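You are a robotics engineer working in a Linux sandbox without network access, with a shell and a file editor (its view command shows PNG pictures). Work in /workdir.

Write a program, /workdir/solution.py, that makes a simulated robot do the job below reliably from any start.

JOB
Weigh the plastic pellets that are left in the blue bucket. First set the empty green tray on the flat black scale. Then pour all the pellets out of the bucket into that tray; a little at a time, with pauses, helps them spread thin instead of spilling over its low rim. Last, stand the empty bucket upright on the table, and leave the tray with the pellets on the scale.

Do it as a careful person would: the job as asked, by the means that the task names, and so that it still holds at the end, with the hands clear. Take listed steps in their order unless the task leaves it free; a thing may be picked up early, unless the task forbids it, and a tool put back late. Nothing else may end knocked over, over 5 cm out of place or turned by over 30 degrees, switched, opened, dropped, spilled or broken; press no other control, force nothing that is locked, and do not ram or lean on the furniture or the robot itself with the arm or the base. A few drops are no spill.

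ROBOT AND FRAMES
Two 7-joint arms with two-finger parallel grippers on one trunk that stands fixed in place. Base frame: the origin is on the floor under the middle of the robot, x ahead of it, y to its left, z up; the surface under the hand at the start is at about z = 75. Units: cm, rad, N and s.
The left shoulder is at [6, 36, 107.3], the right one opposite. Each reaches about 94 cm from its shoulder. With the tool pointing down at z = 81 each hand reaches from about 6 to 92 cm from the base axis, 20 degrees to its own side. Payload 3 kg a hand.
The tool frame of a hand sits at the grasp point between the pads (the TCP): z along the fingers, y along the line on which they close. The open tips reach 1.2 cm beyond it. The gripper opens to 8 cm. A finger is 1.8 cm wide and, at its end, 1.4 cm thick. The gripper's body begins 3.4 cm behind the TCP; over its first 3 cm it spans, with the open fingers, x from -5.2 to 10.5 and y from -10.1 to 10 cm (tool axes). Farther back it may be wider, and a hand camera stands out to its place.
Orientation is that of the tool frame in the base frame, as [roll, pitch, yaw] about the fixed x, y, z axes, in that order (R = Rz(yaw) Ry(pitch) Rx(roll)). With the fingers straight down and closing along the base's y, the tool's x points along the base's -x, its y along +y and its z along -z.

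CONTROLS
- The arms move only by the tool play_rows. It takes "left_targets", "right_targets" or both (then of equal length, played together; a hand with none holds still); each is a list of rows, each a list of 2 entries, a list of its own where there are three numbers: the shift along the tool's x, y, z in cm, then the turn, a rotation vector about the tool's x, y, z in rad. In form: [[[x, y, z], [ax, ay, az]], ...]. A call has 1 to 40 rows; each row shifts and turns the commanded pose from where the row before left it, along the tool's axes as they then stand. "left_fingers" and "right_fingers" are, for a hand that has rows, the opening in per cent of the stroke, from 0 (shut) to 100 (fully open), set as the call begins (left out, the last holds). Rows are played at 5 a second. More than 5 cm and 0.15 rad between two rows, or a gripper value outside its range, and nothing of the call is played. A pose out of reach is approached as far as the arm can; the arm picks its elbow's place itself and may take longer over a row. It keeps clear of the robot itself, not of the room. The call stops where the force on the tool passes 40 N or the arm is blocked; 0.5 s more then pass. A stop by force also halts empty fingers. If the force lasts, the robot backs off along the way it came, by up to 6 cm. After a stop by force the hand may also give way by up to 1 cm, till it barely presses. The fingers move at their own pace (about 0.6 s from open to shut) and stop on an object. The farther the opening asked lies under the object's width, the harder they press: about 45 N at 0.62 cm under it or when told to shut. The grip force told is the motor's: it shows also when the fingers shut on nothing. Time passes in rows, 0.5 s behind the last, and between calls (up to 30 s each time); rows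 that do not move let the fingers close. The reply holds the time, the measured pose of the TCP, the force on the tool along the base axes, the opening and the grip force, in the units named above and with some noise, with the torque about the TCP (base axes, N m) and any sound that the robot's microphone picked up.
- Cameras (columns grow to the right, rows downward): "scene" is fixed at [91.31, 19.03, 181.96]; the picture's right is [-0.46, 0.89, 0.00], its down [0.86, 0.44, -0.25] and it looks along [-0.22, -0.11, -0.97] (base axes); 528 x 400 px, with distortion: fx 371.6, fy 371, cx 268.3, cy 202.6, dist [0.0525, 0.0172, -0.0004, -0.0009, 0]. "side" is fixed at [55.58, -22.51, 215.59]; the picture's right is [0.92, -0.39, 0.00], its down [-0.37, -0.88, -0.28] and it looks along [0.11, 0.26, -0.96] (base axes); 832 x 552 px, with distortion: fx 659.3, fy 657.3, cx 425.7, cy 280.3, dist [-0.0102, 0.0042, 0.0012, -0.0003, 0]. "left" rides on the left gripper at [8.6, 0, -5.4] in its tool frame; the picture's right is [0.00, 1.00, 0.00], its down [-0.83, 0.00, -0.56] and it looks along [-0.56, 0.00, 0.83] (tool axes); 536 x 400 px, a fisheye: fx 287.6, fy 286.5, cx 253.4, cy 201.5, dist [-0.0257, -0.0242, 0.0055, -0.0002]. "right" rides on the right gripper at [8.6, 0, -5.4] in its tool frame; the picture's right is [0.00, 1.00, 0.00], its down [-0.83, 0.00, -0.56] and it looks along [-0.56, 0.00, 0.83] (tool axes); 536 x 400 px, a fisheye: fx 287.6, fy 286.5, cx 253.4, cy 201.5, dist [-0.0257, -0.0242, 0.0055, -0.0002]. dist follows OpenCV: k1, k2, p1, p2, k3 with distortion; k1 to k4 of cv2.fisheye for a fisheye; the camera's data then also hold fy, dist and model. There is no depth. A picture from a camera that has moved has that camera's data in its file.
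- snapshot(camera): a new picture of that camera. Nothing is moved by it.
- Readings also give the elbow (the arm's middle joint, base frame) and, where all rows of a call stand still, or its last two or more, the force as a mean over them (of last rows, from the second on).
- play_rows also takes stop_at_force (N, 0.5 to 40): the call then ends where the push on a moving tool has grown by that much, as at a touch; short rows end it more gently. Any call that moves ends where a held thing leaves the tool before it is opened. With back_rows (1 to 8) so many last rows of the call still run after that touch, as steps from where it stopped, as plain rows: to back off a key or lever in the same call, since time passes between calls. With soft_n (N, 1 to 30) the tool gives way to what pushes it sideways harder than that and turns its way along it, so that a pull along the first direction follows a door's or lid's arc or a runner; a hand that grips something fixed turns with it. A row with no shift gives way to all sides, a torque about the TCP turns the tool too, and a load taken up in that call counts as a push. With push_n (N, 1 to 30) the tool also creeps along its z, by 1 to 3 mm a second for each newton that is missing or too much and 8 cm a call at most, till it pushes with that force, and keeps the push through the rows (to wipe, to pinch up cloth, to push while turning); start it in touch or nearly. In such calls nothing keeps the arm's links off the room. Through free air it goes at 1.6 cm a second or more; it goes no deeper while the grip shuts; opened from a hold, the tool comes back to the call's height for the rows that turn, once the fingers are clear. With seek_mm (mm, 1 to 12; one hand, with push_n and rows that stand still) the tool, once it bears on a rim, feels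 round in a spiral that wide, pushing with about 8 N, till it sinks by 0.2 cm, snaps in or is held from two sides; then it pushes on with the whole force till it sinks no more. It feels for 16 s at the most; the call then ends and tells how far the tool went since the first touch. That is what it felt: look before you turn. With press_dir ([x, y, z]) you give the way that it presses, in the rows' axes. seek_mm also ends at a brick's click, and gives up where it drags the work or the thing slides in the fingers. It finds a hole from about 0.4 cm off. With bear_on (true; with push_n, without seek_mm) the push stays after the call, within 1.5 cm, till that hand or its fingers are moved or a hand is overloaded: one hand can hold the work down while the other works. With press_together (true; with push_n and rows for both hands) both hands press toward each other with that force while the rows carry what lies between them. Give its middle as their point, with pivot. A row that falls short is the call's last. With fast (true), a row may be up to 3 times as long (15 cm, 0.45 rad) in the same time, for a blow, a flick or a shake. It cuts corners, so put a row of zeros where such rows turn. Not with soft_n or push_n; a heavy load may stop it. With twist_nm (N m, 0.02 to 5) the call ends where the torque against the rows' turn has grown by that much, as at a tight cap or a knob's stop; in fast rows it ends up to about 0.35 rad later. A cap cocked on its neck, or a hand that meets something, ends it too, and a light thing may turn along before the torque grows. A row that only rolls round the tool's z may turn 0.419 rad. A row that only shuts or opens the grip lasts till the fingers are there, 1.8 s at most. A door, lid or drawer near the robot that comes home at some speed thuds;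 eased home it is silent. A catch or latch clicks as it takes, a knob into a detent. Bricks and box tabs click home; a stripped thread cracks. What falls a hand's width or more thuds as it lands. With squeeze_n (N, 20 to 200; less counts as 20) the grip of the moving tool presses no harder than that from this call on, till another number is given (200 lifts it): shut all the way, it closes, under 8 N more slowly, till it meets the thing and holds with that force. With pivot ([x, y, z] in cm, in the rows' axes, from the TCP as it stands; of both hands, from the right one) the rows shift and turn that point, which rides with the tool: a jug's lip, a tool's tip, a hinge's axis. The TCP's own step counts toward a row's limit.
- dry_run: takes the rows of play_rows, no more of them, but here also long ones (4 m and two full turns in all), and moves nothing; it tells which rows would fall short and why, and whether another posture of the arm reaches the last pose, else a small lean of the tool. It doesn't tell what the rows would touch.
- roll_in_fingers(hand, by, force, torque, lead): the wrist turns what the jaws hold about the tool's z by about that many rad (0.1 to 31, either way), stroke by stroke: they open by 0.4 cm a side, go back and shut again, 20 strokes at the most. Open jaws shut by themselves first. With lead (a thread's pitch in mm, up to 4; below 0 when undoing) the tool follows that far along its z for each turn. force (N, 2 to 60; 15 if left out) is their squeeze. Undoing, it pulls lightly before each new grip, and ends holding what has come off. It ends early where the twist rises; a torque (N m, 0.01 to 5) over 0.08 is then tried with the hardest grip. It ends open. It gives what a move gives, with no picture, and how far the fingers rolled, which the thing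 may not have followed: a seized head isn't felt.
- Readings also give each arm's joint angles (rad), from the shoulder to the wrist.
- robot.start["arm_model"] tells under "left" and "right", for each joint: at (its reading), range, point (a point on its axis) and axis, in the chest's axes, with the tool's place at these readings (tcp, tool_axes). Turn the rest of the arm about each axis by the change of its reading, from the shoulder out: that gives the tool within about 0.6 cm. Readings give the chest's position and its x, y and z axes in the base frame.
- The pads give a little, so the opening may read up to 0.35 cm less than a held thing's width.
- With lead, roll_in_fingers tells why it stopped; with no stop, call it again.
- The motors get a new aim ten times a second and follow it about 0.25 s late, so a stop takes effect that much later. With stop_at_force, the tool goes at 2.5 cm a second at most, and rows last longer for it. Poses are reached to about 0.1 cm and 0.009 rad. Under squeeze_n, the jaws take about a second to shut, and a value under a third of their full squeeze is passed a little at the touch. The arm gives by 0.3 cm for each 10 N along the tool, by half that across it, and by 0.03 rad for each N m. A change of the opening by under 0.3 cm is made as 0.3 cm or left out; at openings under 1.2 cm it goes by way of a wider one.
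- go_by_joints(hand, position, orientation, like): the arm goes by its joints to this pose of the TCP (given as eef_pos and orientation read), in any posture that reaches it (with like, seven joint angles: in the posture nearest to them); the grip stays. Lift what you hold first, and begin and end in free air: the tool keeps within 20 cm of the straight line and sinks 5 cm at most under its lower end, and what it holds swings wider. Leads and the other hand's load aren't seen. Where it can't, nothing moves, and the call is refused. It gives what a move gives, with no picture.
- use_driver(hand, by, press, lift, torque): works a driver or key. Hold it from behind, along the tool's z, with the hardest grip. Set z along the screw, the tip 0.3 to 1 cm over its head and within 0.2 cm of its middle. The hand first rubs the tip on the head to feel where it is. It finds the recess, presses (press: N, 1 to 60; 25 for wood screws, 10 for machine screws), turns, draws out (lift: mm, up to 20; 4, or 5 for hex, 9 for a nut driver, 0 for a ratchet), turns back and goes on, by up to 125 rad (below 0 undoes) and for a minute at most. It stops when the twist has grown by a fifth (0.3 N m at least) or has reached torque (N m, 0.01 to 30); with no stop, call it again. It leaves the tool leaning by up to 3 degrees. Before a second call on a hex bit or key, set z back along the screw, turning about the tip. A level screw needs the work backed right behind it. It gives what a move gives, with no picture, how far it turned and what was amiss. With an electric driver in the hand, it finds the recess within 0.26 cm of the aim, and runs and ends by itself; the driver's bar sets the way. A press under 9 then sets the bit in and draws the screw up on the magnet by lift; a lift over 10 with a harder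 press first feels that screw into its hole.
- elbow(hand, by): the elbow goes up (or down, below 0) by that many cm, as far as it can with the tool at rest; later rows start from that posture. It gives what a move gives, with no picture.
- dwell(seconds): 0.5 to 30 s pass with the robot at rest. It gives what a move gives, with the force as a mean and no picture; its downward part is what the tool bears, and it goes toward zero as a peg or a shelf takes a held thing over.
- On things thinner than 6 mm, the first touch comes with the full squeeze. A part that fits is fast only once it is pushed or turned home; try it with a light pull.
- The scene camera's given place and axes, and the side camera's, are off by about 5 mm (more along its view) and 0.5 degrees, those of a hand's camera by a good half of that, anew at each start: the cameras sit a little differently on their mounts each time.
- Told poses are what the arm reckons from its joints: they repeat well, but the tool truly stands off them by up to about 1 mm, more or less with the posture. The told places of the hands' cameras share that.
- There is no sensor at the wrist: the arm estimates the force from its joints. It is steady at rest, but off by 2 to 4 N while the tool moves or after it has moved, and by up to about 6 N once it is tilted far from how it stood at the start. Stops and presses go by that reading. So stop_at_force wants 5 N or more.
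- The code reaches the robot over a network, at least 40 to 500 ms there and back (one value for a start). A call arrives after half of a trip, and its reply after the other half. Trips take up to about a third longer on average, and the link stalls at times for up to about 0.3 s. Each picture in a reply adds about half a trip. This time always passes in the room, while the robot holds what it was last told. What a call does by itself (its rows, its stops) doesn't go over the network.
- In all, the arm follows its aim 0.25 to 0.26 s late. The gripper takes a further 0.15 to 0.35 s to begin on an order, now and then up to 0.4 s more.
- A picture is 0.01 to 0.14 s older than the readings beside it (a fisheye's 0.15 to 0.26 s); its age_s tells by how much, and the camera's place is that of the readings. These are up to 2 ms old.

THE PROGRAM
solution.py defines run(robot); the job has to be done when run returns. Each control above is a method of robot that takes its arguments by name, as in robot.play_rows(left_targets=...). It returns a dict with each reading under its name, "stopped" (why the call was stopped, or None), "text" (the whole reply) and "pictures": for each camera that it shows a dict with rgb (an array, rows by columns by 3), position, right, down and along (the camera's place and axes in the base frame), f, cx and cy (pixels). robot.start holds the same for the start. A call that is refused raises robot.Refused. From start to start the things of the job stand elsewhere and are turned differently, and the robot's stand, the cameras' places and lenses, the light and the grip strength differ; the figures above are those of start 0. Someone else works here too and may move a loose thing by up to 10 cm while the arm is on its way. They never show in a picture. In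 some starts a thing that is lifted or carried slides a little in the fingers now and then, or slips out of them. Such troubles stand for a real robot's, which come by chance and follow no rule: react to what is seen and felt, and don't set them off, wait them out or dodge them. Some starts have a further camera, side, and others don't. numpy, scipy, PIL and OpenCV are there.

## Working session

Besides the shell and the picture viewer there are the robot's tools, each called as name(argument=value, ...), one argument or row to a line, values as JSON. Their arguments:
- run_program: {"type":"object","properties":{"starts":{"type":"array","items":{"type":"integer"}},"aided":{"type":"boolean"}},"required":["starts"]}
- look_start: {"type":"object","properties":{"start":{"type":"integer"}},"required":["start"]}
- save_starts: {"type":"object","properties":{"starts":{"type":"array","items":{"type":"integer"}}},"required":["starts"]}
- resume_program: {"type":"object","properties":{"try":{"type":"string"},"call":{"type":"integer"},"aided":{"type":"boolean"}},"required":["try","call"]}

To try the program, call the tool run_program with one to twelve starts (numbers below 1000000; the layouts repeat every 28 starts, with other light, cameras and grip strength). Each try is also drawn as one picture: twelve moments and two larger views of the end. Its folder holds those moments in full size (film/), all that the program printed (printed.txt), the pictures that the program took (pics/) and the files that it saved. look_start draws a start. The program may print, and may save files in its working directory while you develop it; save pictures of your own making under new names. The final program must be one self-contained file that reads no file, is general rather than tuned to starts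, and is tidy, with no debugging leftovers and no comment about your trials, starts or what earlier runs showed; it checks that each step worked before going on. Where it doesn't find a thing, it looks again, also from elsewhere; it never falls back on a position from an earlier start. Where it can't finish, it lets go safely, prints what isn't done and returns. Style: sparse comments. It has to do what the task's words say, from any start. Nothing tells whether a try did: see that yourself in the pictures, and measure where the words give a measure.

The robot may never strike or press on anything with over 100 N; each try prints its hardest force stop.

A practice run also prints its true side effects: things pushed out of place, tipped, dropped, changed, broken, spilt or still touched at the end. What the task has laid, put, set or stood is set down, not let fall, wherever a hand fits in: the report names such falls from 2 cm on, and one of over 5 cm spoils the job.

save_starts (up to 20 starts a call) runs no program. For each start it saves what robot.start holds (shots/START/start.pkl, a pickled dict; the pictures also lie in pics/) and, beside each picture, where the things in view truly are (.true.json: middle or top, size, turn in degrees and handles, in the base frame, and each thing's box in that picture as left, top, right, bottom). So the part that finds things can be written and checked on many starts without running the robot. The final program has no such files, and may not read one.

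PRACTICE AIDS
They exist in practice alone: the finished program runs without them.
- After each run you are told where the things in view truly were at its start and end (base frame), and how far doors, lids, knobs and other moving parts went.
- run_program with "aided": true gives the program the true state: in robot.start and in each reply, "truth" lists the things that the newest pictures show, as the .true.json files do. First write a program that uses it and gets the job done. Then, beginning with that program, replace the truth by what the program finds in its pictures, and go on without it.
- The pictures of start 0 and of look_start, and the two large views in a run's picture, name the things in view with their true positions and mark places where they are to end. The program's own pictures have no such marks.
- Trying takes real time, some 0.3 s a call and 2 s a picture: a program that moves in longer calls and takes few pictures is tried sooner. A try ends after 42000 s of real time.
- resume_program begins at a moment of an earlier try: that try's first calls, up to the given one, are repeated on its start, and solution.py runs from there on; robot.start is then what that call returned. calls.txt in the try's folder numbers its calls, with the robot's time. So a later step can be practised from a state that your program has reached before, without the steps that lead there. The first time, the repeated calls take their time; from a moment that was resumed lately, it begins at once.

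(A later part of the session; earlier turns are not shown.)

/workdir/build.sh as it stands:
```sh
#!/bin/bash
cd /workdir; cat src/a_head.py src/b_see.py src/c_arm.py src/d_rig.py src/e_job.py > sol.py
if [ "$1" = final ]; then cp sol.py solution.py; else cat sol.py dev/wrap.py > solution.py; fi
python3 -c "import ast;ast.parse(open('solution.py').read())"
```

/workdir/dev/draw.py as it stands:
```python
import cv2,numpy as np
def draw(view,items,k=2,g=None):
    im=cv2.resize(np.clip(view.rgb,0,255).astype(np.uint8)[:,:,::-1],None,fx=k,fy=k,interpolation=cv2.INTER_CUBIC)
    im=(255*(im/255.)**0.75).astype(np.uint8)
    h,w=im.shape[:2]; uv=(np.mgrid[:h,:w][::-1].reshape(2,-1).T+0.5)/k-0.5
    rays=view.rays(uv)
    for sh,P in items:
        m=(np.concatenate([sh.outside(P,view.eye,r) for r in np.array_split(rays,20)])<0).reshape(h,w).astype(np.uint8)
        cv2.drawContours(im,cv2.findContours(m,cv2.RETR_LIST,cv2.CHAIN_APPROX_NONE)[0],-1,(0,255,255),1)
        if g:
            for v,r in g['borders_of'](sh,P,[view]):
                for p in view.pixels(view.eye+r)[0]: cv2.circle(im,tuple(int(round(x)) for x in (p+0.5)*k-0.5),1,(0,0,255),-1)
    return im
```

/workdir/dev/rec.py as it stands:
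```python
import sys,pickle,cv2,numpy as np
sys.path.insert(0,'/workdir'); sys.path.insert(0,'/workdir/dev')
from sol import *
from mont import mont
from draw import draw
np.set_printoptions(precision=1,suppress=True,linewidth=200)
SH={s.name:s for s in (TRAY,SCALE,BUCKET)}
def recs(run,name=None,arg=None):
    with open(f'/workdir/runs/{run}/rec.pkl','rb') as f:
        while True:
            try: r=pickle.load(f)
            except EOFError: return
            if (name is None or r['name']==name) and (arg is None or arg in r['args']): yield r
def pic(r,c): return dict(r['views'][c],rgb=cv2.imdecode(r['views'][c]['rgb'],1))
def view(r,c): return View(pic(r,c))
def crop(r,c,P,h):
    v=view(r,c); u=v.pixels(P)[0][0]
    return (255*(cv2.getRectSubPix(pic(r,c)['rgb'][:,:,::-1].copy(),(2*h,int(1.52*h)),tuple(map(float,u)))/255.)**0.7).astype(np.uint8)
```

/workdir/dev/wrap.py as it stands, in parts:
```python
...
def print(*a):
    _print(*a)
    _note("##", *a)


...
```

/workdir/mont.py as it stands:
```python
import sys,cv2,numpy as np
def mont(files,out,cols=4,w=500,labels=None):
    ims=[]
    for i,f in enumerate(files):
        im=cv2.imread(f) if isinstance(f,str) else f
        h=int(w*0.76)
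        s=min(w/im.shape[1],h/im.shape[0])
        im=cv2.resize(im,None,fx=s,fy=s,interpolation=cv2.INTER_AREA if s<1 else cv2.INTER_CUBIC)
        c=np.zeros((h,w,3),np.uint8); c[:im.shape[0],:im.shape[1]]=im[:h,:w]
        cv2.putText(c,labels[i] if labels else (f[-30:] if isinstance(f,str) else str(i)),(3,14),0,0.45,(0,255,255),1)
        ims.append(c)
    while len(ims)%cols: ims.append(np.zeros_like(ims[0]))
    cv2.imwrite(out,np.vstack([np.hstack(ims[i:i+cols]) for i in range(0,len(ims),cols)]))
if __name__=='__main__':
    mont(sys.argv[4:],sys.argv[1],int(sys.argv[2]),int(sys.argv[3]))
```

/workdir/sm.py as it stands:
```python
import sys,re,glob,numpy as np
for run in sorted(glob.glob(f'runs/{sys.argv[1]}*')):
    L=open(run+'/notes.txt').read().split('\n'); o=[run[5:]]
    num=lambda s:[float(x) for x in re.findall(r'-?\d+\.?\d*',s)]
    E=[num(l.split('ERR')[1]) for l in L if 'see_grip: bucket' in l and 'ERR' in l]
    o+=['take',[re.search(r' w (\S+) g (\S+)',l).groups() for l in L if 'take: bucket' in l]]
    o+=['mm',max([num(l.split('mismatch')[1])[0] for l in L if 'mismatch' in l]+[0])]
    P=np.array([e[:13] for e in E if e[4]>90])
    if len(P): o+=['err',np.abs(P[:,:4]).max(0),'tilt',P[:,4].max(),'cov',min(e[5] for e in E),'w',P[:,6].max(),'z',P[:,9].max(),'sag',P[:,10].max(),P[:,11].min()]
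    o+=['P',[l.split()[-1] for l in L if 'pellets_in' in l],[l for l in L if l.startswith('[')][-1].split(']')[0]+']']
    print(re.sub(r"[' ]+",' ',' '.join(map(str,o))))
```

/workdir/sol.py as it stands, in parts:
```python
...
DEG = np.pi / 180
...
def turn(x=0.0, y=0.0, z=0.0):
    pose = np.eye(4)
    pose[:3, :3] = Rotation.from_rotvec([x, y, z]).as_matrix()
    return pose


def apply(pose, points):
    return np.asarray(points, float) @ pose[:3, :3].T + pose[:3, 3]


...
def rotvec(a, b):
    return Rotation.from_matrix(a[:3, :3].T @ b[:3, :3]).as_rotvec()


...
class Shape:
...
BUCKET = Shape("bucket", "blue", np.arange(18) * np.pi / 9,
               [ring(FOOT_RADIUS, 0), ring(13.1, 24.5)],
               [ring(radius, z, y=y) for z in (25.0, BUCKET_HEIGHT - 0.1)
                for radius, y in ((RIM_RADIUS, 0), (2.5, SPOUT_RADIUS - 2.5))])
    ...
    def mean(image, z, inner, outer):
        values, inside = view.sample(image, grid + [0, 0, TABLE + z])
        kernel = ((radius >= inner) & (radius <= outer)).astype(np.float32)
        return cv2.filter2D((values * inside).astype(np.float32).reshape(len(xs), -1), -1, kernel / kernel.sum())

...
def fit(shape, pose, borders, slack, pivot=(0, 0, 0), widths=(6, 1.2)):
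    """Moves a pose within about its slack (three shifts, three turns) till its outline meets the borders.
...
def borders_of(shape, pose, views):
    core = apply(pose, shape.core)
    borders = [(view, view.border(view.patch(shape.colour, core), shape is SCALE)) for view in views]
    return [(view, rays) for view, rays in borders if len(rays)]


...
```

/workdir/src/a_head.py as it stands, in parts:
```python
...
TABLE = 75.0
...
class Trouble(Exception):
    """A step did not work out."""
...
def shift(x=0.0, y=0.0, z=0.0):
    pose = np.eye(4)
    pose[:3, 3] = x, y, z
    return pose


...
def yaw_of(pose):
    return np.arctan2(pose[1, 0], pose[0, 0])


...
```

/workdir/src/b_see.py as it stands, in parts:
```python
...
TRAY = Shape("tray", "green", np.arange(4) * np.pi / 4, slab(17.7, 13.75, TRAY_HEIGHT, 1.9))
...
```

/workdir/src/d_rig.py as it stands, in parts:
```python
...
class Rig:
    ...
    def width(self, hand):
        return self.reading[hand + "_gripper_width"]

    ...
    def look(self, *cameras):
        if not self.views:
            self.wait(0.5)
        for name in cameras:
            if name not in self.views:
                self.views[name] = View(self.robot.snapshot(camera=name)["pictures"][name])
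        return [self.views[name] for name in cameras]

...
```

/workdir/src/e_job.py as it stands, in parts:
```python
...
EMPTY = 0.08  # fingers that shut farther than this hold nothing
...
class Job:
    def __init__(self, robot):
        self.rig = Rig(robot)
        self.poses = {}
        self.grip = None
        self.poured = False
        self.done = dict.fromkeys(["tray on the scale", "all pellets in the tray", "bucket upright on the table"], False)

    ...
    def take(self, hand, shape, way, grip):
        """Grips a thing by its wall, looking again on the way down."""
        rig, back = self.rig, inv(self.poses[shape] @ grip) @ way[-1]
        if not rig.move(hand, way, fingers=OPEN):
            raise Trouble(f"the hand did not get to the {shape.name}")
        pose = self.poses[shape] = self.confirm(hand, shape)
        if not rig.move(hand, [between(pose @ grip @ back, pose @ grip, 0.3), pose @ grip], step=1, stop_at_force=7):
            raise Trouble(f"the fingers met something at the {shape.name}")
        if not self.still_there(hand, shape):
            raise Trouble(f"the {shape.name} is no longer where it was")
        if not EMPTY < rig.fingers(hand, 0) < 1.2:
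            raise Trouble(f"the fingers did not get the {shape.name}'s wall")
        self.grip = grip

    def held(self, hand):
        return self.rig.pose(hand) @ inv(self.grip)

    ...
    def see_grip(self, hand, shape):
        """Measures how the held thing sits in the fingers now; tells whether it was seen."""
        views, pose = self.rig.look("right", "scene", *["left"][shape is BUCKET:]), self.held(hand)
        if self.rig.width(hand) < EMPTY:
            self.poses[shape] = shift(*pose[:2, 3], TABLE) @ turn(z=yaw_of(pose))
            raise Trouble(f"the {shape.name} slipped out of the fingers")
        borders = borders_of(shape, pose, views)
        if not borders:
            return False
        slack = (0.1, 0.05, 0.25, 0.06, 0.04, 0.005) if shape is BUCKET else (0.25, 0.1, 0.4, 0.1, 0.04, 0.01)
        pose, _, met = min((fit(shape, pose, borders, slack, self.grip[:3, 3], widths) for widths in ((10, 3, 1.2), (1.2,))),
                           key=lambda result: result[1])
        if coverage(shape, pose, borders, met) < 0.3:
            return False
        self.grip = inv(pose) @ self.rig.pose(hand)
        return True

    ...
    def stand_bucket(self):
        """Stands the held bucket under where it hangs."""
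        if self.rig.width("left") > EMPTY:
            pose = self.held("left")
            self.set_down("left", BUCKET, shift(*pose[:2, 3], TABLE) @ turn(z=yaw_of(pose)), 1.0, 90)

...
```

View /workdir/v/a.png

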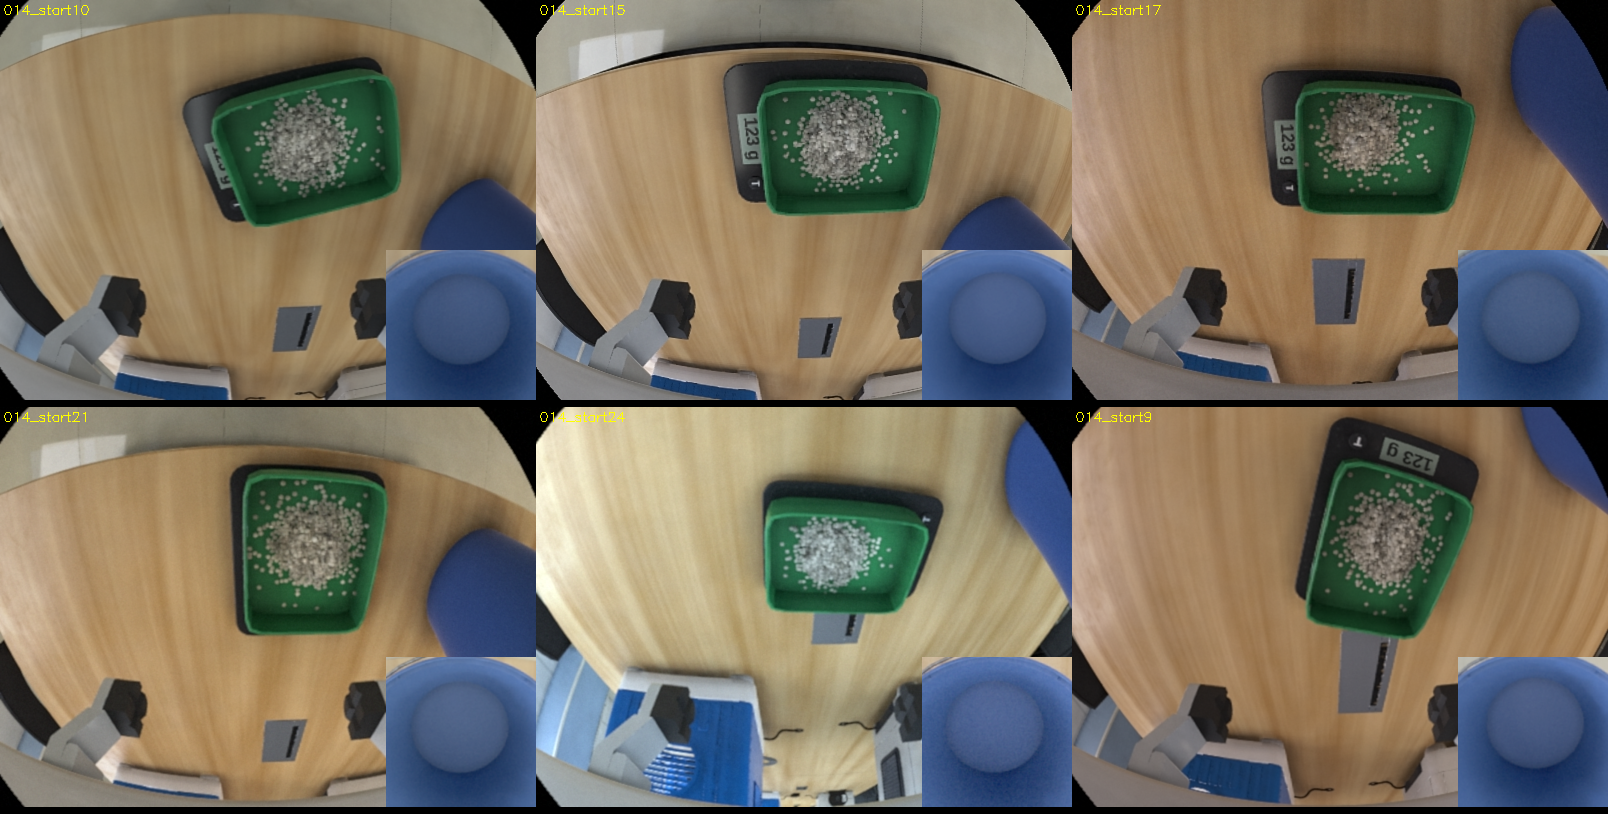

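```bash
cd /workdir && for x in "17 208" "24 182" "10 182"; do set -- $x; sed -n "$2,$(($2+7))p" runs/014_start$1/log.txt | grep play | cut -c1-150; grep -E "\[($(($2+3))|$(($2+4)))( |\])" runs/014_start$1/notes.txt | cut -c1-220; done; grep -n "^212" runs/014_start17/calls.txt | cut -c1-400;  grep -h "stop_at_force.: 8" runs/014*/log.txt | grep right | cut -c1-150; grep -h "stop_at_force.: 7" runs/014*/log.txt | grep left | cut -c1-120
```

```text
208 play_rows {'left_targets': 8} 280.4 [50.52, 25.49, 102.03] [-1.4, 2.4, -3.2] [-0.65, 0.2, 0.01] 0.41 39.9 [0.459, -0.204, -0.202, 2.431, -0.131, 0
212 play_rows {'left_targets': 15, 'stop_at_force': 8} 286.1 [50.68, 25.51, 99.33] [-1.2, -0.7, 0.6] [-0.04, 0.2, -0.22] 0.41 39.7 [0.454, -0.159, -0.
213 play_rows {'left_targets': 1, 'left_fingers': 90} 287.8 [50.69, 25.59, 99.28] [-0.8, 0.6, -0.2] [0.0, 0.24, -0.03] 7.18 0.1 [0.454, -0.152, -0.208
215 play_rows {'left_targets': 6} 291.1 [50.77, 25.71, 108.82] [0.2, 0.6, 0.1] [-0.07, 0.24, -0.16] 7.18 0.0 [0.445, -0.272, -0.185, 2.313, -0.117, 1.
[211 282s] see_grip: bucket [56.5 37.2 90.9] yaw -0 tilt 0.7 ERR [ 1.2  0.5 -0.4] -0 tilt 4 cov 0.92 w 0.41 grip [ -5.8 -11.7  24.5] [4. 1. 1.] bail [-5.5  0.6 -1.6]
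  !![212] stopped in row 13 (left hand): the force on the tool changed by as much as was asked; the commanded pose now l
182 play_rows {'left_targets': 6} 246.5 [64.54, 18.36, 101.14] [0.0, 0.0, -2.5] [-0.34, 0.29, 0.07] 0.4 26.6 [0.096, 0.232, 0.234, 1.941, -0.19, 0.942
186 play_rows {'left_targets': 18, 'stop_at_force': 8} 253.2 [65.11, 20.5, 98.87] [-0.8, 0.1, 0.5] [0.58, 0.04, 0.07] 0.4 27.4 [0.063, 0.257, 0.22, 1.
187 play_rows {'left_targets': 1, 'left_fingers': 90} 256.2 [65.02, 20.5, 98.96] [-0.9, 0.4, 1.0] [0.01, -0.04, -0.07] 7.13 0.0 [0.07, 0.253, 0.216, 1
189 play_rows {'left_targets': 6} 259.7 [65.24, 20.75, 108.28] [1.4, 1.4, 0.1] [-0.09, 0.19, -0.04] 7.13 0.1 [0.047, 0.162, 0.229, 1.848, -0.089, 1.09
[185 248s] see_grip: bucket [70.2 30.6 91.7] yaw -0 tilt 5.6 ERR [0.2 0.8 0.8] 1 tilt 1 cov 0.92 w 0.4 grip [ -5.4 -11.3  23.9] [ 7. -3.  1.] bail [-5.6  0.6 -1.5]
  !![186] stopped in row 17 (left hand): the force on the tool changed by as much as was asked; the commanded pose now l
182 play_rows {'left_targets': 6} 185.7 [63.98, 23.66, 100.83] [-1.4, 2.6, -5.8] [-0.45, -0.1, 0.17] 0.38 32.3 [0.091, 0.185, 0.155, 2.011, -0.194, 0.
186 play_rows {'left_targets': 16, 'stop_at_force': 8} 190.3 [63.88, 23.65, 98.15] [-2.6, 0.7, -3.7] [-0.48, -0.05, 0.14] 0.38 32.1 [0.091, 0.216, 0.1
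187 play_rows {'left_targets': 1, 'left_fingers': 90} 191.9 [63.89, 23.7, 98.18] [-2.4, -2.3, -1.2] [0.29, -0.28, 0.05] 7.16 0.0 [0.087, 0.216, 0.154,
189 play_rows {'left_targets': 6} 194.8 [63.82, 23.72, 107.67] [-3.5, 0.1, -0.7] [-0.01, -0.32, -0.08] 7.16 0.1 [0.086, 0.11, 0.161, 1.927, -0.154, 1.
[185 187s] see_grip: bucket [69.4 35.2 91.3] yaw -0 tilt 0.3 ERR [-0.3 -0.1  0.3] -0 tilt 0 cov 0.83 w 0.38 grip [ -5.4 -11.5  22.8] [-0. -1.  0.] bail [-5.9  0.5 -1.5]
  !![186] stopped in row 13 (left hand): the force on the tool changed by as much as was asked; the commanded pose now l
212:212 286.1 s play_rows
33 play_rows {'right_targets': 7, 'stop_at_force': 8} 36.2 [61.4, 5.05, 79.65] [0.2, -1.7, 0.7] [0.08, 0.14, 0.03] 0.3 32.3 [0.202, 0.86, 0.48, 1.646,
33 play_rows {'right_targets': 8, 'stop_at_force': 8} 36.3 [57.64, 1.57, 79.19] [-0.5, 0.9, 2.0] [-0.17, -0.04, -0.15] 0.31 41.7 [0.192, 0.75, 0.452, 
33 play_rows {'right_targets': 8, 'stop_at_force': 8} 44.0 [60.92, 9.86, 78.84] [-0.4, 0.3, 3.3] [0.28, 0.08, 0.04] 0.3 40.2 [0.45, 0.878, 0.304, 1.57
33 play_rows {'right_targets': 10, 'stop_at_force': 8} 34.9 [52.29, -6.69, 79.36] [0.5, -1.2, 5.7] [0.62, 0.34, 0.29] 0.29 38.8 [0.565, 0.48, -0.007, 
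33 play_rows {'right_targets': 8, 'stop_at_force': 8} 49.2 [84.11, -9.27, 79.68] [-2.2, -0.7, 3.1] [-0.02, -0.3, 0.07] 0.46 26.8 [0.073, 1.225, 0.476,
33 play_rows {'right_targets': 7, 'stop_at_force': 8} 38.5 [78.52, -5.71, 80.02] [0.1, -0.8, 0.3] [0.08, -0.03, 0.14] 0.3 31.3 [0.417, 1.194, -0.016, 
47 play_rows {'left_targets': 12, 'stop_at_force': 7} 60.9 [64.42, 23.81, 98.18] [-4.7, -0.1, 1.2] [-0.07, -0.47, 0.05] 
47 play_rows {'left_targets': 12, 'stop_at_force': 7} 60.5 [64.42, 18.22, 98.17] [0.6, 0.1, -1.0] [-0.01, 0.16, 0.08] 6.
47 play_rows {'left_targets': 12, 'stop_at_force': 7} 76.8 [50.15, 25.97, 98.14] [-2.9, 1.4, 0.5] [-0.37, -0.09, 0.03] 5
73 play_rows {'left_targets': 12, 'stop_at_force': 7} 123.5 [50.97, 25.41, 98.13] [-1.5, 0.5, 1.4] [-0.15, 0.05, -0.06] 
47 play_rows {'left_targets': 12, 'stop_at_force': 7} 62.1 [50.67, 19.37, 98.2] [-1.2, 1.4, 1.6] [-0.28, -0.22, -0.05] 6
74 play_rows {'left_targets': 12, 'stop_at_force': 7} 103.2 [52.11, 18.4, 98.19] [-0.6, 0.8, 1.2] [-0.11, -0.13, -0.14] 
47 play_rows {'left_targets': 12, 'stop_at_force': 7} 78.7 [64.64, 18.18, 98.24] [-1.3, 0.4, 1.4] [0.0, 0.05, 0.0] 6.01 
47 play_rows {'left_targets': 12, 'stop_at_force': 7} 61.0 [54.05, 16.48, 98.2] [-0.7, -1.6, 0.1] [0.28, -0.08, 0.19] 6.
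```

```bash
cd /workdir && cat > dev/g3.py <<'E'
import sys; sys.path.insert(0,'/workdir/dev')
from rec import *
np.set_printoptions(precision=2)
for run in sys.argv[1:]:
    R=list(recs(run,'see_grip','bucket')); E=[[],[]]; last=-99
    for i,r in enumerate(R):
        if r['n']-last>15: g=[r['grip']]*2; g0=r['grip']
        last=r['n']; t=r['truth']['bucket']
        if t['tilt']>75: g=[R[i+1]['grip']]*2; continue
        V=[view(r,c) for c in('right','scene')]
        for k in range(2):
            if k: g[k]=g[k]@turn(x=-rotvec(g0,g[k])[0])
            pose=r['hands']['left']@inv(g[k]); B=borders_of(BUCKET,pose,V)
            pose=min((fit(BUCKET,pose,B,(0.1,0.05,0.25,0.06*(k==0),0.04,0.005),g[k][:3,3],w) for w in((10,3,1.2),(1.2,))),key=lambda r:r[1])[0]; g[k]=inv(pose)@r['hands']['left']
            E[k].append([*(apply(pose,[0,0,13.22])-t['centre']),np.arccos(pose[2,2])/DEG-t['tilt']])
    for k in range(2): e=np.abs(E[k]); print(run,k,np.sqrt((e**2).mean(0)),e.max(0),flush=True)
E
(python3 dev/g3.py 012_start3 014_start17 014_start9 > /tmp/o1 & python3 dev/g3.py 012_start6 014_start24 014_start21 > /tmp/o2; wait; cat /tmp/o1 /tmp/o2)
```

```text
012_start3 0 [0.35 0.23 0.33 1.4 ] [0.72 0.66 0.71 4.25]
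012_start3 1 [0.3  0.34 0.38 1.37] [0.52 0.7  1.18 3.05]
014_start17 0 [0.73 0.33 0.28 3.18] [1.16 0.53 0.43 5.87]
014_start17 1 [0.56 0.24 0.5  1.64] [1.04 0.41 0.99 4.15]
014_start9 0 [0.19 0.07 0.16 0.55] [0.29 0.11 0.26 0.98]
014_start9 1 [0.19 0.31 0.14 1.  ] [0.32 0.71 0.3  2.27]
012_start6 0 [0.68 0.38 0.6  0.49] [0.97 0.66 1.13 1.04]
012_start6 1 [0.72 0.58 0.51 1.1 ] [0.86 0.94 1.13 1.87]
014_start24 0 [0.33 0.82 0.54 2.92] [0.64 1.71 0.95 5.3 ]
014_start24 1 [0.14 0.17 0.18 0.78] [0.18 0.24 0.34 1.91]
014_start21 0 [0.29 0.29 0.44 0.94] [0.44 0.48 0.75 1.96]
014_start21 1 [0.34 0.28 0.35 0.51] [0.55 0.51 0.6  0.91]
```

```bash
cd /workdir && cat > ed.py <<'E'
A,B,C,D,J='src/a_head.py','src/b_see.py','src/c_arm.py','src/d_rig.py','src/e_job.py'
def sub(f,a,b):
    s=open(f).read(); assert s.count(a)==1,(f,a,s.count(a)); open(f,'w').write(s.replace(a,b))
def cut(f,a,b,new):
    s=open(f).read(); i=s.index(a); j=s.index(b,i) if b else len(s); open(f,'w').write(s[:i]+new+s[j:])
E
python3 - <<'E'
from ed import *
sub(J,"        self.grip = None\n","        self.grip = self.first_grip = None\n")
sub(J,"        self.grip = grip\n","        self.grip = self.first_grip = grip\n")
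cut(J,"        views, pose = self.rig.look(\"right\"","        pose, _, met = min(",'''        pose = self.held(hand)
        if shape is TRAY:
            views, slack = self.rig.look("right", "scene", "left"), [0.25, 0.1, 0.4, 0.1, 0.04, 0.01]
        else:
            views, slack = self.rig.look("right", "scene"), [0.1, 0.05, 0.25, 0.06, 0.04, 0.005]
            if pose[2, 2] > 0.7:  # while it hangs upright, its wall lies flat between the pads
                pose = pose @ self.grip @ turn(x=rotvec(self.first_grip, self.grip)[0]) @ inv(self.grip)
                slack[3] = 0
        if self.rig.width(hand) < EMPTY:
            self.poses[shape] = shift(*pose[:2, 3], TABLE) @ turn(z=yaw_of(pose))
            raise Trouble(f"the {shape.name} slipped out of the fingers")
        borders = borders_of(shape, pose, views)
        if not borders:
            return False
''')
sub(J,"turn(z=yaw_of(pose)), 1.0, 90)","turn(z=yaw_of(pose)), 1.8, 90)")
E
./build.sh
```

```text
(no output)
```

run_program(
  starts=[39,40,42,44,46,47,48,50,51,53,54,55],
  aided=true,
)

```text
start 39: the program ran to its end; ended at 215 s after 211 calls; force stops 0; side effects: none; picture: runs/015_start39/film.png
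truly, at the start (base frame, cm): finished parts tray middle [73.0, -23.0, 77.0], turned 0.0 degrees; pellet scale middle [59.9, 5.5, 75.9], turned -20.0 degrees; bucket middle [62.4, 46.4, 88.2], turned -6.0 degrees; aisle row first table top top [144.0, 7.0, 75.0], turned 0.0 degrees; bucket handle middle [61.0, 33.2, 98.8], turned to 93.0 degrees (shut 93.0, open -93.0); pellet scale tare button middle [62.1, -4.5, 76.9], slid to -0.0 (shut 0.0, open 0.2)
truly, at the end (base frame, cm): finished parts tray middle [60.7, 7.2, 78.8], turned 70.0 degrees; pellet scale middle [59.9, 5.5, 75.9], turned -20.0 degrees; bucket middle [61.7, 45.4, 88.2], turned 1.0 degrees; aisle row first table top top [144.0, 7.0, 75.0], turned 0.0 degrees; pellet scale tare button middle [62.1, -4.5, 76.9], slid to -0.0 (shut 0.0, open 0.2); bucket handle middle [62.0, 32.1, 98.8], turned to 93.0 degrees (shut 93.0, open -93.0)
truly, parts that move: bucket handle turns from 93 (shut) to -93 (open) degrees: 93 at the start, 87.3 to 93 on the way, 93 at the end; pellet scale tare button slides from 0 (shut) to 2 (open) mm: -0 at the start, -0 to -0 on the way, -0 at the end
Starting over: the fingers met something at the tray
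Done.

start 40: the program ran to its end; ended at 232 s after 195 calls; force stops 0; side effects: none; picture: runs/015_start40/film.png
truly, at the start (base frame, cm): finished parts tray middle [63.0, -28.0, 77.0], turned 0.0 degrees; pellet scale middle [77.8, 1.7, 75.9], turned -103.0 degrees; bucket middle [65.0, 30.0, 88.2], turned 0.0 degrees; aisle row first table top top [134.0, 2.0, 75.0], turned 0.0 degrees; bucket handle middle [65.0, 16.7, 98.8], turned to 93.0 degrees (shut 93.0, open -93.0); pellet scale tare button middle [68.2, -1.8, 76.9], slid to -0.0 (shut 0.0, open 0.2)
truly, at the end (base frame, cm): finished parts tray middle [79.5, 1.2, 78.8], turned -13.0 degrees; pellet scale middle [77.8, 1.7, 75.9], turned -102.0 degrees; bucket middle [64.6, 29.9, 88.2], turned -1.0 degrees; aisle row first table top top [134.0, 2.0, 75.0], turned 0.0 degrees; bucket handle middle [64.4, 16.6, 98.8], turned to 93.0 degrees (shut 93.0, open -93.0); pellet scale tare button middle [68.2, -1.8, 76.9], slid to -0.0 (shut 0.0, open 0.2)
truly, parts that move: bucket handle turns from 93 (shut) to -93 (open) degrees: 93 at the start, 86.9 to 93 on the way, 93 at the end; pellet scale tare button slides from 0 (shut) to 2 (open) mm: -0 at the start, -0 to -0 on the way, -0 at the end
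Done.

start 42: the program ran to its end; ended at 286 s after 215 calls; force stops 0; side effects: none; picture: runs/015_start42/film.png
truly, at the start (base frame, cm): finished parts tray middle [68.0, -23.0, 77.0], turned 0.0 degrees; pellet scale middle [82.0, 6.6, 75.9], turned 5.0 degrees; bucket middle [70.0, 35.0, 88.2], turned 0.0 degrees; aisle row first table top top [139.0, 7.0, 75.0], turned 0.0 degrees; bucket handle middle [70.0, 21.7, 98.8], turned to 93.0 degrees (shut 93.0, open -93.0)
truly, at the end (base frame, cm): finished parts tray middle [82.4, 8.9, 78.8], turned 95.0 degrees; pellet scale middle [82.0, 6.6, 75.9], turned 5.0 degrees; bucket middle [68.6, 34.3, 88.2], turned 1.0 degrees; aisle row first table top top [139.0, 7.0, 75.0], turned 0.0 degrees; bucket handle middle [68.8, 21.0, 98.8], turned to 93.0 degrees (shut 93.0, open -93.0); pellet scale tare button middle [88.2, -1.5, 76.9], slid to -0.0 (shut 0.0, open 0.2)
truly, parts that move: bucket handle turns from 93 (shut) to -93 (open) degrees: 93 at the start, 87 to 93 on the way, 93 at the end; pellet scale tare button slides from 0 (shut) to 2 (open) mm: -0 at the start, -0 to -0 on the way, -0 at the end
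Starting over: the tray is no longer where it was
Done.

start 44: the program ran to its end; ended at 268 s after 215 calls; force stops 0; side effects: none; picture: runs/015_start44/film.png
truly, at the start (base frame, cm): finished parts tray middle [68.0, -33.0, 77.0], turned 0.0 degrees; pellet scale middle [66.1, -2.9, 75.9], turned 3.0 degrees; bucket middle [70.0, 25.0, 88.2], turned 0.0 degrees; aisle row first table top top [139.0, -3.0, 75.0], turned 0.0 degrees; bucket handle middle [70.0, 11.7, 98.8], turned to 93.0 degrees (shut 93.0, open -93.0); pellet scale tare button middle [72.1, -11.2, 76.9], slid to -0.0 (shut 0.0, open 0.2)
truly, at the end (base frame, cm): finished parts tray middle [66.5, -1.3, 78.8], turned 94.0 degrees; pellet scale middle [66.1, -2.9, 75.9], turned 3.0 degrees; bucket middle [69.1, 24.8, 88.2], turned 1.0 degrees; aisle row first table top top [139.0, -3.0, 75.0], turned 0.0 degrees; bucket handle middle [69.3, 11.5, 98.8], turned to 93.0 degrees (shut 93.0, open -93.0); pellet scale tare button middle [72.1, -11.2, 76.9], slid to -0.0 (shut 0.0, open 0.2)
truly, parts that move: bucket handle turns from 93 (shut) to -93 (open) degrees: 93 at the start, 86.9 to 93 on the way, 93 at the end; pellet scale tare button slides from 0 (shut) to 2 (open) mm: -0 at the start, -0 to -0 on the way, -0 at the end
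Starting over: the tray is no longer where it was
Done.

start 46: the program ran to its end; ended at 199 s after 195 calls; force stops 0; side effects: none; picture: runs/015_start46/film.png
truly, at the start (base frame, cm): finished parts tray middle [63.0, -28.0, 77.0], turned 0.0 degrees; pellet scale middle [55.0, 2.9, 75.9], turned 77.0 degrees; bucket middle [65.0, 30.0, 88.2], turned 0.0 degrees; aisle row first table top top [134.0, 2.0, 75.0], turned 0.0 degrees; bucket handle middle [65.0, 16.7, 98.8], turned to 93.0 degrees (shut 93.0, open -93.0); pellet scale tare button middle [64.6, 6.3, 76.9], slid to -0.0 (shut 0.0, open 0.2)
truly, at the end (base frame, cm): finished parts tray middle [53.3, 3.7, 78.8], turned -13.0 degrees; pellet scale middle [55.0, 2.9, 75.9], turned 77.0 degrees; bucket middle [64.5, 29.9, 88.2], turned 1.0 degrees; aisle row first table top top [134.0, 2.0, 75.0], turned 0.0 degrees; bucket handle middle [64.7, 16.7, 98.8], turned to 93.0 degrees (shut 93.0, open -93.0); pellet scale tare button middle [64.6, 6.3, 76.9], slid to -0.0 (shut 0.0, open 0.2)
truly, parts that move: bucket handle turns from 93 (shut) to -93 (open) degrees: 93 at the start, 87.2 to 93 on the way, 93 at the end; pellet scale tare button slides from 0 (shut) to 2 (open) mm: -0 at the start, -0 to -0 on the way, -0 at the end
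Done.

start 47: the program ran to its end; ended at 277 s after 275 calls; force stops 0; side effects: none; picture: runs/015_start47/film.png
truly, at the start (base frame, cm): finished parts tray middle [63.0, -23.0, 77.0], turned 0.0 degrees; pellet scale middle [68.9, 7.6, 75.9], turned 6.0 degrees; bucket middle [65.0, 35.0, 88.2], turned 0.0 degrees; aisle row first table top top [134.0, 7.0, 75.0], turned 0.0 degrees; bucket handle middle [65.0, 21.7, 98.8], turned to 93.0 degrees (shut 93.0, open -93.0); pellet scale tare button middle [75.2, -0.4, 76.9], slid to -0.0 (shut 0.0, open 0.2)
truly, at the end (base frame, cm): finished parts tray middle [68.6, 9.5, 78.8], turned 95.0 degrees; pellet scale middle [69.1, 7.6, 75.9], turned 7.0 degrees; bucket middle [62.5, 36.0, 88.2], turned -1.0 degrees; aisle row first table top top [134.0, 7.0, 75.0], turned 0.0 degrees; bucket handle middle [62.4, 22.7, 98.8], turned to 93.0 degrees (shut 93.0, open -93.0); pellet scale tare button middle [75.7, -0.2, 76.9], slid to -0.0 (shut 0.0, open 0.2)
truly, parts that move: bucket handle turns from 93 (shut) to -93 (open) degrees: 93 at the start, 81.9 to 93 on the way, 93 at the end; pellet scale tare button slides from 0 (shut) to 2 (open) mm: -0 at the start, -0 to -0 on the way, -0 at the end
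  !![62] heard: click
Starting over: the tray has been moved
Done.

start 48: the program ran to its end; ended at 242 s after 195 calls; force stops 0; side effects: none; picture: runs/015_start48/film.png
truly, at the start (base frame, cm): finished parts tray middle [73.0, -23.0, 77.0], turned 0.0 degrees; pellet scale middle [82.5, 7.2, 75.9], turned 64.0 degrees; bucket middle [75.0, 35.0, 88.2], turned 0.0 degrees; aisle row first table top top [144.0, 7.0, 75.0], turned 0.0 degrees; bucket handle middle [75.0, 21.7, 98.8], turned to 93.0 degrees (shut 93.0, open -93.0)
truly, at the end (base frame, cm): finished parts tray middle [80.6, 8.1, 78.8], turned -26.0 degrees; pellet scale middle [82.5, 7.2, 75.9], turned 64.0 degrees; bucket middle [74.4, 34.8, 88.2], turned 0.0 degrees; aisle row first table top top [144.0, 7.0, 75.0], turned 0.0 degrees; bucket handle middle [74.4, 21.5, 98.8], turned to 93.0 degrees (shut 93.0, open -93.0); pellet scale tare button middle [92.6, 8.3, 76.9], slid to -0.0 (shut 0.0, open 0.2)
truly, parts that move: bucket handle turns from 93 (shut) to -93 (open) degrees: 93 at the start, 87.1 to 93 on the way, 93 at the end; pellet scale tare button slides from 0 (shut) to 2 (open) mm: -0 at the start, -0 to -0 on the way, -0 at the end
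Done.

start 50: the program ran to its end; ended at 258 s after 237 calls; force stops 1, the hardest at 40 N; side effects: none; picture: runs/015_start50/film.png
truly, at the start (base frame, cm): finished parts tray middle [53.0, -23.0, 77.0], turned 0.0 degrees; pellet scale middle [72.8, 10.3, 75.9], turned 88.0 degrees; bucket middle [39.1, 24.6, 88.2], turned -84.0 degrees; aisle row first table top top [124.0, 7.0, 75.0], turned 0.0 degrees; bucket handle middle [25.9, 23.3, 98.8], turned to 93.0 degrees (shut 93.0, open -93.0)
truly, at the end (base frame, cm): finished parts tray middle [71.0, 10.2, 78.8], turned -2.0 degrees; pellet scale middle [72.8, 10.3, 75.9], turned 88.0 degrees; bucket middle [47.1, 29.5, 88.2], turned -3.0 degrees; aisle row first table top top [124.0, 7.0, 75.0], turned 0.0 degrees; bucket handle middle [46.4, 16.3, 98.8], turned to 93.0 degrees (shut 93.0, open -93.0); pellet scale tare button middle [81.6, 15.5, 76.9], slid to -0.0 (shut 0.0, open 0.2)
truly, parts that move: bucket handle turns from 93 (shut) to -93 (open) degrees: 93 at the start, 76.9 to 93 on the way, 93 at the end; pellet scale tare button slides from 0 (shut) to 2 (open) mm: -0 at the start, -0 to -0 on the way, -0 at the end
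  !![73] stopped in row 12 (left hand): the force on the tool passed its limit at 40 N (the readings are from after the
Starting over: the fingers met something at the bucket
Done.

start 51: the program ran to its end; ended at 210 s after 201 calls; force stops 0; side effects: none; picture: runs/015_start51/film.png
truly, at the start (base frame, cm): finished parts tray middle [63.0, -23.0, 77.0], turned 0.0 degrees; pellet scale middle [45.9, -2.8, 75.9], turned -87.0 degrees; bucket middle [50.3, 28.0, 88.2], turned 7.0 degrees; aisle row first table top top [134.0, 7.0, 75.0], turned 0.0 degrees; bucket handle middle [52.0, 14.8, 98.8], turned to 93.0 degrees (shut 93.0, open -93.0); pellet scale tare button middle [37.6, -8.7, 76.9], slid to -0.0 (shut 0.0, open 0.2)
truly, at the end (base frame, cm): finished parts tray middle [47.9, -2.8, 78.8], turned 3.0 degrees; pellet scale middle [45.9, -2.8, 75.9], turned -87.0 degrees; bucket middle [49.3, 27.5, 88.2], turned 0.0 degrees; aisle row first table top top [134.0, 7.0, 75.0], turned 0.0 degrees; bucket handle middle [49.4, 14.2, 98.8], turned to 93.0 degrees (shut 93.0, open -93.0); pellet scale tare button middle [37.6, -8.7, 76.9], slid to -0.0 (shut 0.0, open 0.2)
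truly, parts that move: bucket handle turns from 93 (shut) to -93 (open) degrees: 93 at the start, 87.1 to 93 on the way, 93 at the end; pellet scale tare button slides from 0 (shut) to 2 (open) mm: -0 at the start, -0 to -0 on the way, -0 at the end
Done.

start 53: the program ran to its end; ended at 269 s after 201 calls; force stops 0; side effects: none; picture: runs/015_start53/film.png
truly, at the start (base frame, cm): finished parts tray middle [68.0, -33.0, 77.0], turned 0.0 degrees; pellet scale middle [70.0, -7.0, 75.9], turned 90.0 degrees; bucket middle [53.2, 36.7, 88.2], turned -9.0 degrees; aisle row first table top top [139.0, -3.0, 75.0], turned 0.0 degrees; bucket handle middle [51.1, 23.6, 98.8], turned to 93.0 degrees (shut 93.0, open -93.0); pellet scale tare button middle [78.6, -1.5, 76.9], slid to -0.0 (shut 0.0, open 0.2)
truly, at the end (base frame, cm): finished parts tray middle [68.5, -6.9, 78.8], turned 0.0 degrees; pellet scale middle [70.0, -7.0, 75.9], turned 90.0 degrees; bucket middle [53.3, 36.5, 88.2], turned -1.0 degrees; aisle row first table top top [139.0, -3.0, 75.0], turned 0.0 degrees; bucket handle middle [53.0, 23.2, 98.8], turned to 93.0 degrees (shut 93.0, open -93.0); pellet scale tare button middle [78.6, -1.5, 76.9], slid to -0.0 (shut 0.0, open 0.2)
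truly, parts that move: bucket handle turns from 93 (shut) to -93 (open) degrees: 93 at the start, 86.9 to 93 on the way, 93 at the end; pellet scale tare button slides from 0 (shut) to 2 (open) mm: -0 at the start, -0 to -0 on the way, -0 at the end
Done.

start 54: the program ran to its end; ended at 208 s after 195 calls; force stops 0; side effects: none; picture: runs/015_start54/film.png
truly, at the start (base frame, cm): finished parts tray middle [68.0, -28.0, 77.0], turned 0.0 degrees; pellet scale middle [72.1, 1.5, 75.9], turned 78.0 degrees; bucket middle [59.6, 32.3, 88.2], turned 92.0 degrees; aisle row first table top top [139.0, 2.0, 75.0], turned 0.0 degrees; bucket handle middle [72.9, 32.6, 98.8], turned to 93.0 degrees (shut 93.0, open -93.0)
truly, at the end (base frame, cm): finished parts tray middle [70.9, 1.8, 78.8], turned -13.0 degrees; pellet scale middle [72.1, 1.5, 75.9], turned 78.0 degrees; bucket middle [58.9, 32.2, 88.2], turned -2.0 degrees; aisle row first table top top [139.0, 2.0, 75.0], turned 0.0 degrees; bucket handle middle [58.5, 19.0, 98.8], turned to 93.0 degrees (shut 93.0, open -93.0); pellet scale tare button middle [81.6, 5.1, 76.9], slid to -0.0 (shut 0.0, open 0.2)
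truly, parts that move: bucket handle turns from 93 (shut) to -93 (open) degrees: 93 at the start, 87.3 to 93 on the way, 93 at the end; pellet scale tare button slides from 0 (shut) to 2 (open) mm: -0 at the start, -0 to -0 on the way, -0 at the end
Done.

start 55: the program ran to its end; ended at 214 s after 215 calls; force stops 0; side effects: none; picture: runs/015_start55/film.png
truly, at the start (base frame, cm): finished parts tray middle [63.0, -28.0, 77.0], turned 0.0 degrees; pellet scale middle [53.8, 1.0, 75.9], turned -81.0 degrees; bucket middle [65.0, 30.0, 88.2], turned 0.0 degrees; aisle row first table top top [134.0, 2.0, 75.0], turned 0.0 degrees; bucket handle middle [65.0, 16.7, 98.8], turned to 93.0 degrees (shut 93.0, open -93.0); pellet scale tare button middle [46.2, -5.8, 76.9], slid to -0.0 (shut 0.0, open 0.2)
truly, at the end (base frame, cm): finished parts tray middle [55.7, 1.4, 78.8], turned 10.0 degrees; pellet scale middle [53.8, 1.0, 75.9], turned -81.0 degrees; bucket middle [64.7, 29.7, 88.2], turned 1.0 degrees; aisle row first table top top [134.0, 2.0, 75.0], turned 0.0 degrees; pellet scale tare button middle [46.2, -5.8, 76.9], slid to -0.0 (shut 0.0, open 0.2); bucket handle middle [64.8, 16.4, 98.8], turned to 93.0 degrees (shut 93.0, open -93.0)
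truly, parts that move: bucket handle turns from 93 (shut) to -93 (open) degrees: 93 at the start, 87.5 to 93 on the way, 93 at the end; pellet scale tare button slides from 0 (shut) to 2 (open) mm: -0 at the start, -0 to -0 on the way, -0 at the end
Starting over: the tray is no longer where it was
Done.
```

```bash
cd /workdir && python3 sm.py 015; grep -E "^(\[|##   !!\[)(5[0-9]|6[0-9]|7[0-9])[] ]" runs/015_start47/notes.txt | cut -c1-200; echo; grep -E "^(\[|##   !!\[|  !!\[)(6[0-9]|7[0-9]|8[0-9])[] ]" runs/015_start50/notes.txt | cut -c1-200; sed -n '70,80p;86,90p' runs/015_start50/log.txt | grep play | cut -c1-200
```

```text
015_start39 take [( 0.42 , 42.2 )] mm 0.0 err [0.3 0.8 0.7 2. ] tilt 138.0 cov 0.79 w 0.42 z 24.4 sag 2.0 -1.0 P [ 0 , 0 , 0.52 ] [211 215s]
015_start40 take [( 0.4 , 26.1 )] mm 0.0 err [0.5 0.4 0.4 1. ] tilt 138.0 cov 0.67 w 0.54 z 23.4 sag 7.0 -2.0 P [ 0 , 0 , 0.64 ] [195 231s]
015_start42 take [( 0.4 , 24.7 )] mm 0.201 err [1.4 0.7 0.6 1. ] tilt 138.0 cov 0.71 w 0.45 z 23.7 sag 6.0 -7.0 P [ 0 , 0 , 0.51 ] [215 286s]
015_start44 take [( 0.38 , 26.8 )] mm 0.401 err [0.5 0.3 0.3 1. ] tilt 137.0 cov 0.79 w 0.53 z 23.3 sag 6.0 -3.0 P [ 0 , 0 , 0.59 ] [215 267s]
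015_start46 take [( 0.45 , 35.9 )] mm 0.0 err [0.2 0.8 0.5 2. ] tilt 137.0 cov 0.71 w 0.49 z 24.1 sag 2.0 -2.0 P [ 0 , 0 , 0.60 ] [195 199s]
015_start47 take [( 0.4 , 30.5 ), ( 0.4 , 30.9 )] mm 0.001 err [0.7 0.4 0.3 1. ] tilt 138.0 cov 0.46 w 0.53 z 23.8 sag 6.0 -4.0 P [ 0 , 0 , 0.59 ] [275 277s]
015_start48 take [( 0.42 , 32.5 )] mm 0.001 err [0.5 0.2 0.5 1. ] tilt 138.0 cov 0.54 w 0.51 z 23.5 sag 4.0 -3.0 P [ 0 , 0 , 0.59 ] [195 242s]
015_start50 take [( 0.38 , 36.3 ), ( 0.38 , 36.6 )] mm 0.0 err [0.9 0.3 0.5 1. ] tilt 136.0 cov 0.54 w 0.41 z 25.1 sag 1.0 0.0 P [ 0 , 0 , 0.61 ] [237 258s]
015_start51 take [( 0.4 , 41.9 )] mm 0.0 err [0.2 0.5 0.4 1. ] tilt 137.0 cov 0.75 w 0.41 z 23.9 sag 1.0 -1.0 P [ 0 , 0 , 0.63 ] [201 210s]
015_start53 take [( 0.39 , 25.7 )] mm 0.0 err [0.3 0.3 0.2 1. ] tilt 137.0 cov 0.67 w 0.55 z 23.4 sag 6.0 -2.0 P [ 0 , 0 , 0.53 ] [201 268s]
015_start54 take [( 0.38 , 29.5 )] mm 0.0 err [1.2 1.1 0.6 1. ] tilt 138.0 cov 0.62 w 0.49 z 24.4 sag 4.0 -2.0 P [ 0 , 0 , 0.57 ] [195 208s]
015_start55 take [( 0.39 , 39.1 )] mm 0.239 err [0.4 0.8 0.4 1. ] tilt 138.0 cov 0.79 w 0.42 z 24.2 sag 2.0 -1.0 P [ 0 , 0 , 0.52 ] [215 214s]
[51 59s] mismatch: 0.001
[53 63s] take: bucket [65.  35.4 88.2] yaw 1 tilt 0.0 ERR [0.1 0.  0. ] -0 tilt 0 w 0.4 g 30.5 bail [-5.8  0.5 -1.7]
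[57 66s] see_grip: bucket [64.6 35.3 91.1] yaw 0 tilt 2.4 ERR [-0.3  0.1  0.1] -1 tilt 1 cov 0.96 w 0.42 grip [ -5.6 -11.6  23.1] [-1. -2. -0.] bail [-5.8  0.5 -1.6]
[61 68s] see_grip: bucket [64.2 35.4 90.9] yaw -0 tilt 3.3 ERR [-0.7  0.3 -0.2] -0 tilt 2 cov 0.75 w 0.42 grip [ -5.7 -11.6  23.3] [-1. -5. -1.] bail [-5.8  0.6 -1.5]
[61 68s] update: tray [67.9  8.8 78.8] yaw 96 tilt 0.0 ERR [-0.5 -0.4  0. ] 1 tilt 0 cov 1.0
##   !![62] heard: click
[65 73s] see_grip: bucket [64.9 17.8 99.1] yaw -2 tilt 27.8 ERR [1.7 4.6 2.1] 1 tilt 44 cov 0.71 w 0.75 grip [ -5.9 -11.6  24.3] [ -2. -11.  -2.] bail [-5.6  0.9  0.9]
[65 73s] update: tray [66.  -0.9 78.8] yaw 93 tilt 0.0 ERR [-0.1 -0.2  0. ] -1 tilt 0 cov 0.88
[69 78s] see_grip: bucket [65.2 35.8 96.3] yaw 0 tilt 4.1 ERR [2.4 4.3 4.6] 0 tilt 19 cov 0.46 w 0.77 grip [ -5.8 -11.6  25.3] [ 1. -8. -1.] bail [-5.5  0.9  1. ]
[73 81s] see_grip: bucket [64.1 35.1 90.3] yaw -0 tilt 2.0 ERR [0.6 0.5 0.9] -1 tilt 7 cov 0.83 w 0.81 grip [ -5.7 -11.5  25.9] [ -1. -10.  -1.] bail [-5.6  1.   0.5]

[61 76s] see_grip: bucket [47.8 29.4 91.4] yaw -0 tilt 0.9 ERR [ 0.2 -0.2 -0.4] -0 tilt 2 cov 0.54 w 0.41 grip [11.   6.4 23.4] [14.  2. 40.] bail [-11.5 -19.4   1.9]
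  !![62] stopped in row 15 (left hand): the force on the tool changed by as much as was asked; the commanded pose now l
[68 89s] update: bucket [47.2 29.4 88.2] yaw -0 tilt 0.0 ERR [-0.1 -0.1  0. ] 1 tilt 0 cov 1.0
[68 89s] plan_pour: (array([47.2, 29.4]), False, 0, 0)
[72 95s] confirm: bucket [47.4 29.4 88.2] yaw -1 tilt 0.0 ERR [ 0.1 -0.1  0. ] 0 tilt 0 cov 0.71
##   !![73] stopped in row 12 (left hand): the force on the tool passed its limit at 40 N (the readings are from after the
[78 105s] update: tray [71.3  9.7 78.8] yaw -3 tilt 0.0 ERR [ 0.3 -0.5  0. ] -1 tilt 0 cov 1.0
[78 105s] update: bucket [47.6 29.4 88.2] yaw -2 tilt 0.0 ERR [ 0.3 -0.2  0. ] -1 tilt 0 cov 0.96
[81 109s] update: tray [71.3  9.5 78.8] yaw -3 tilt 0.0 ERR [ 0.3 -0.7  0. ] -1 tilt 0 cov 1.0
[84 112s] update: bucket [47.2 29.4 88.2] yaw -0 tilt 0.0 ERR [-0.1 -0.2  0. ] 1 tilt 0 cov 1.0
[84 112s] plan_pour: (array([47.2, 29.4]), False, 0, 0)
[88 120s] confirm: bucket [47.4 29.4 88.2] yaw -0 tilt 0.0 ERR [ 0.1 -0.2  0. ] 1 tilt 0 cov 0.71
70 play_rows {'left_targets': 7, 'left_fingers': 75} 94.4 [40.96, 16.55, 107.38] [0.6, -0.1, 0.0] [0.22, -0.03, -0.04] 6.0 0.1 [0.449, -0.438, 0.105, 2.508, -0.098, 1.1, 0.23]
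73 play_rows {'left_targets': 12, 'stop_at_force': 7} 101.0 [41.5, 17.75, 98.17] [0.6, -1.6, 1.7] [0.09, 0.07, -0.05] 6.0 0.0 [0.417, -0.307, 0.101, 2.649, -0.138, 0.826, 0.243]
74 play_rows {'left_targets': 8} 103.9 [41.51, 17.72, 108.42] [-0.6, -1.3, -0.3] [-0.02, -0.1, 0.04] 6.0 0.1 [0.426, -0.454, 0.094, 2.496, -0.099, 1.122, 0.188]
79 play_rows {'right_targets': 11, 'right_fingers': 100} 108.2 [68.19, 3.43, 100.73] [2.3, -3.5, 0.0] [0.32, 0.35, -0.05] 8.0 0.1 [0.302, 0.696, 0.382, 1.258, -0.253, 1.23, 0.693]
86 play_rows {'left_targets': 7, 'left_fingers': 75} 118.7 [41.15, 16.72, 107.68] [0.8, 0.9, 0.8] [-0.05, 0.1, 0.09] 6.0 0.1 [0.414, -0.443, 0.127, 2.505, -0.077, 1.1, 0.208]
89 play_rows {'left_targets': 12, 'stop_at_force': 7} 124.4 [41.74, 17.77, 98.31] [1.1, -1.3, 2.5] [-0.01, 0.05, 0.02] 6.0 0.1 [0.384, -0.307, 0.127, 2.646, -0.113, 0.82, 0.229]
```

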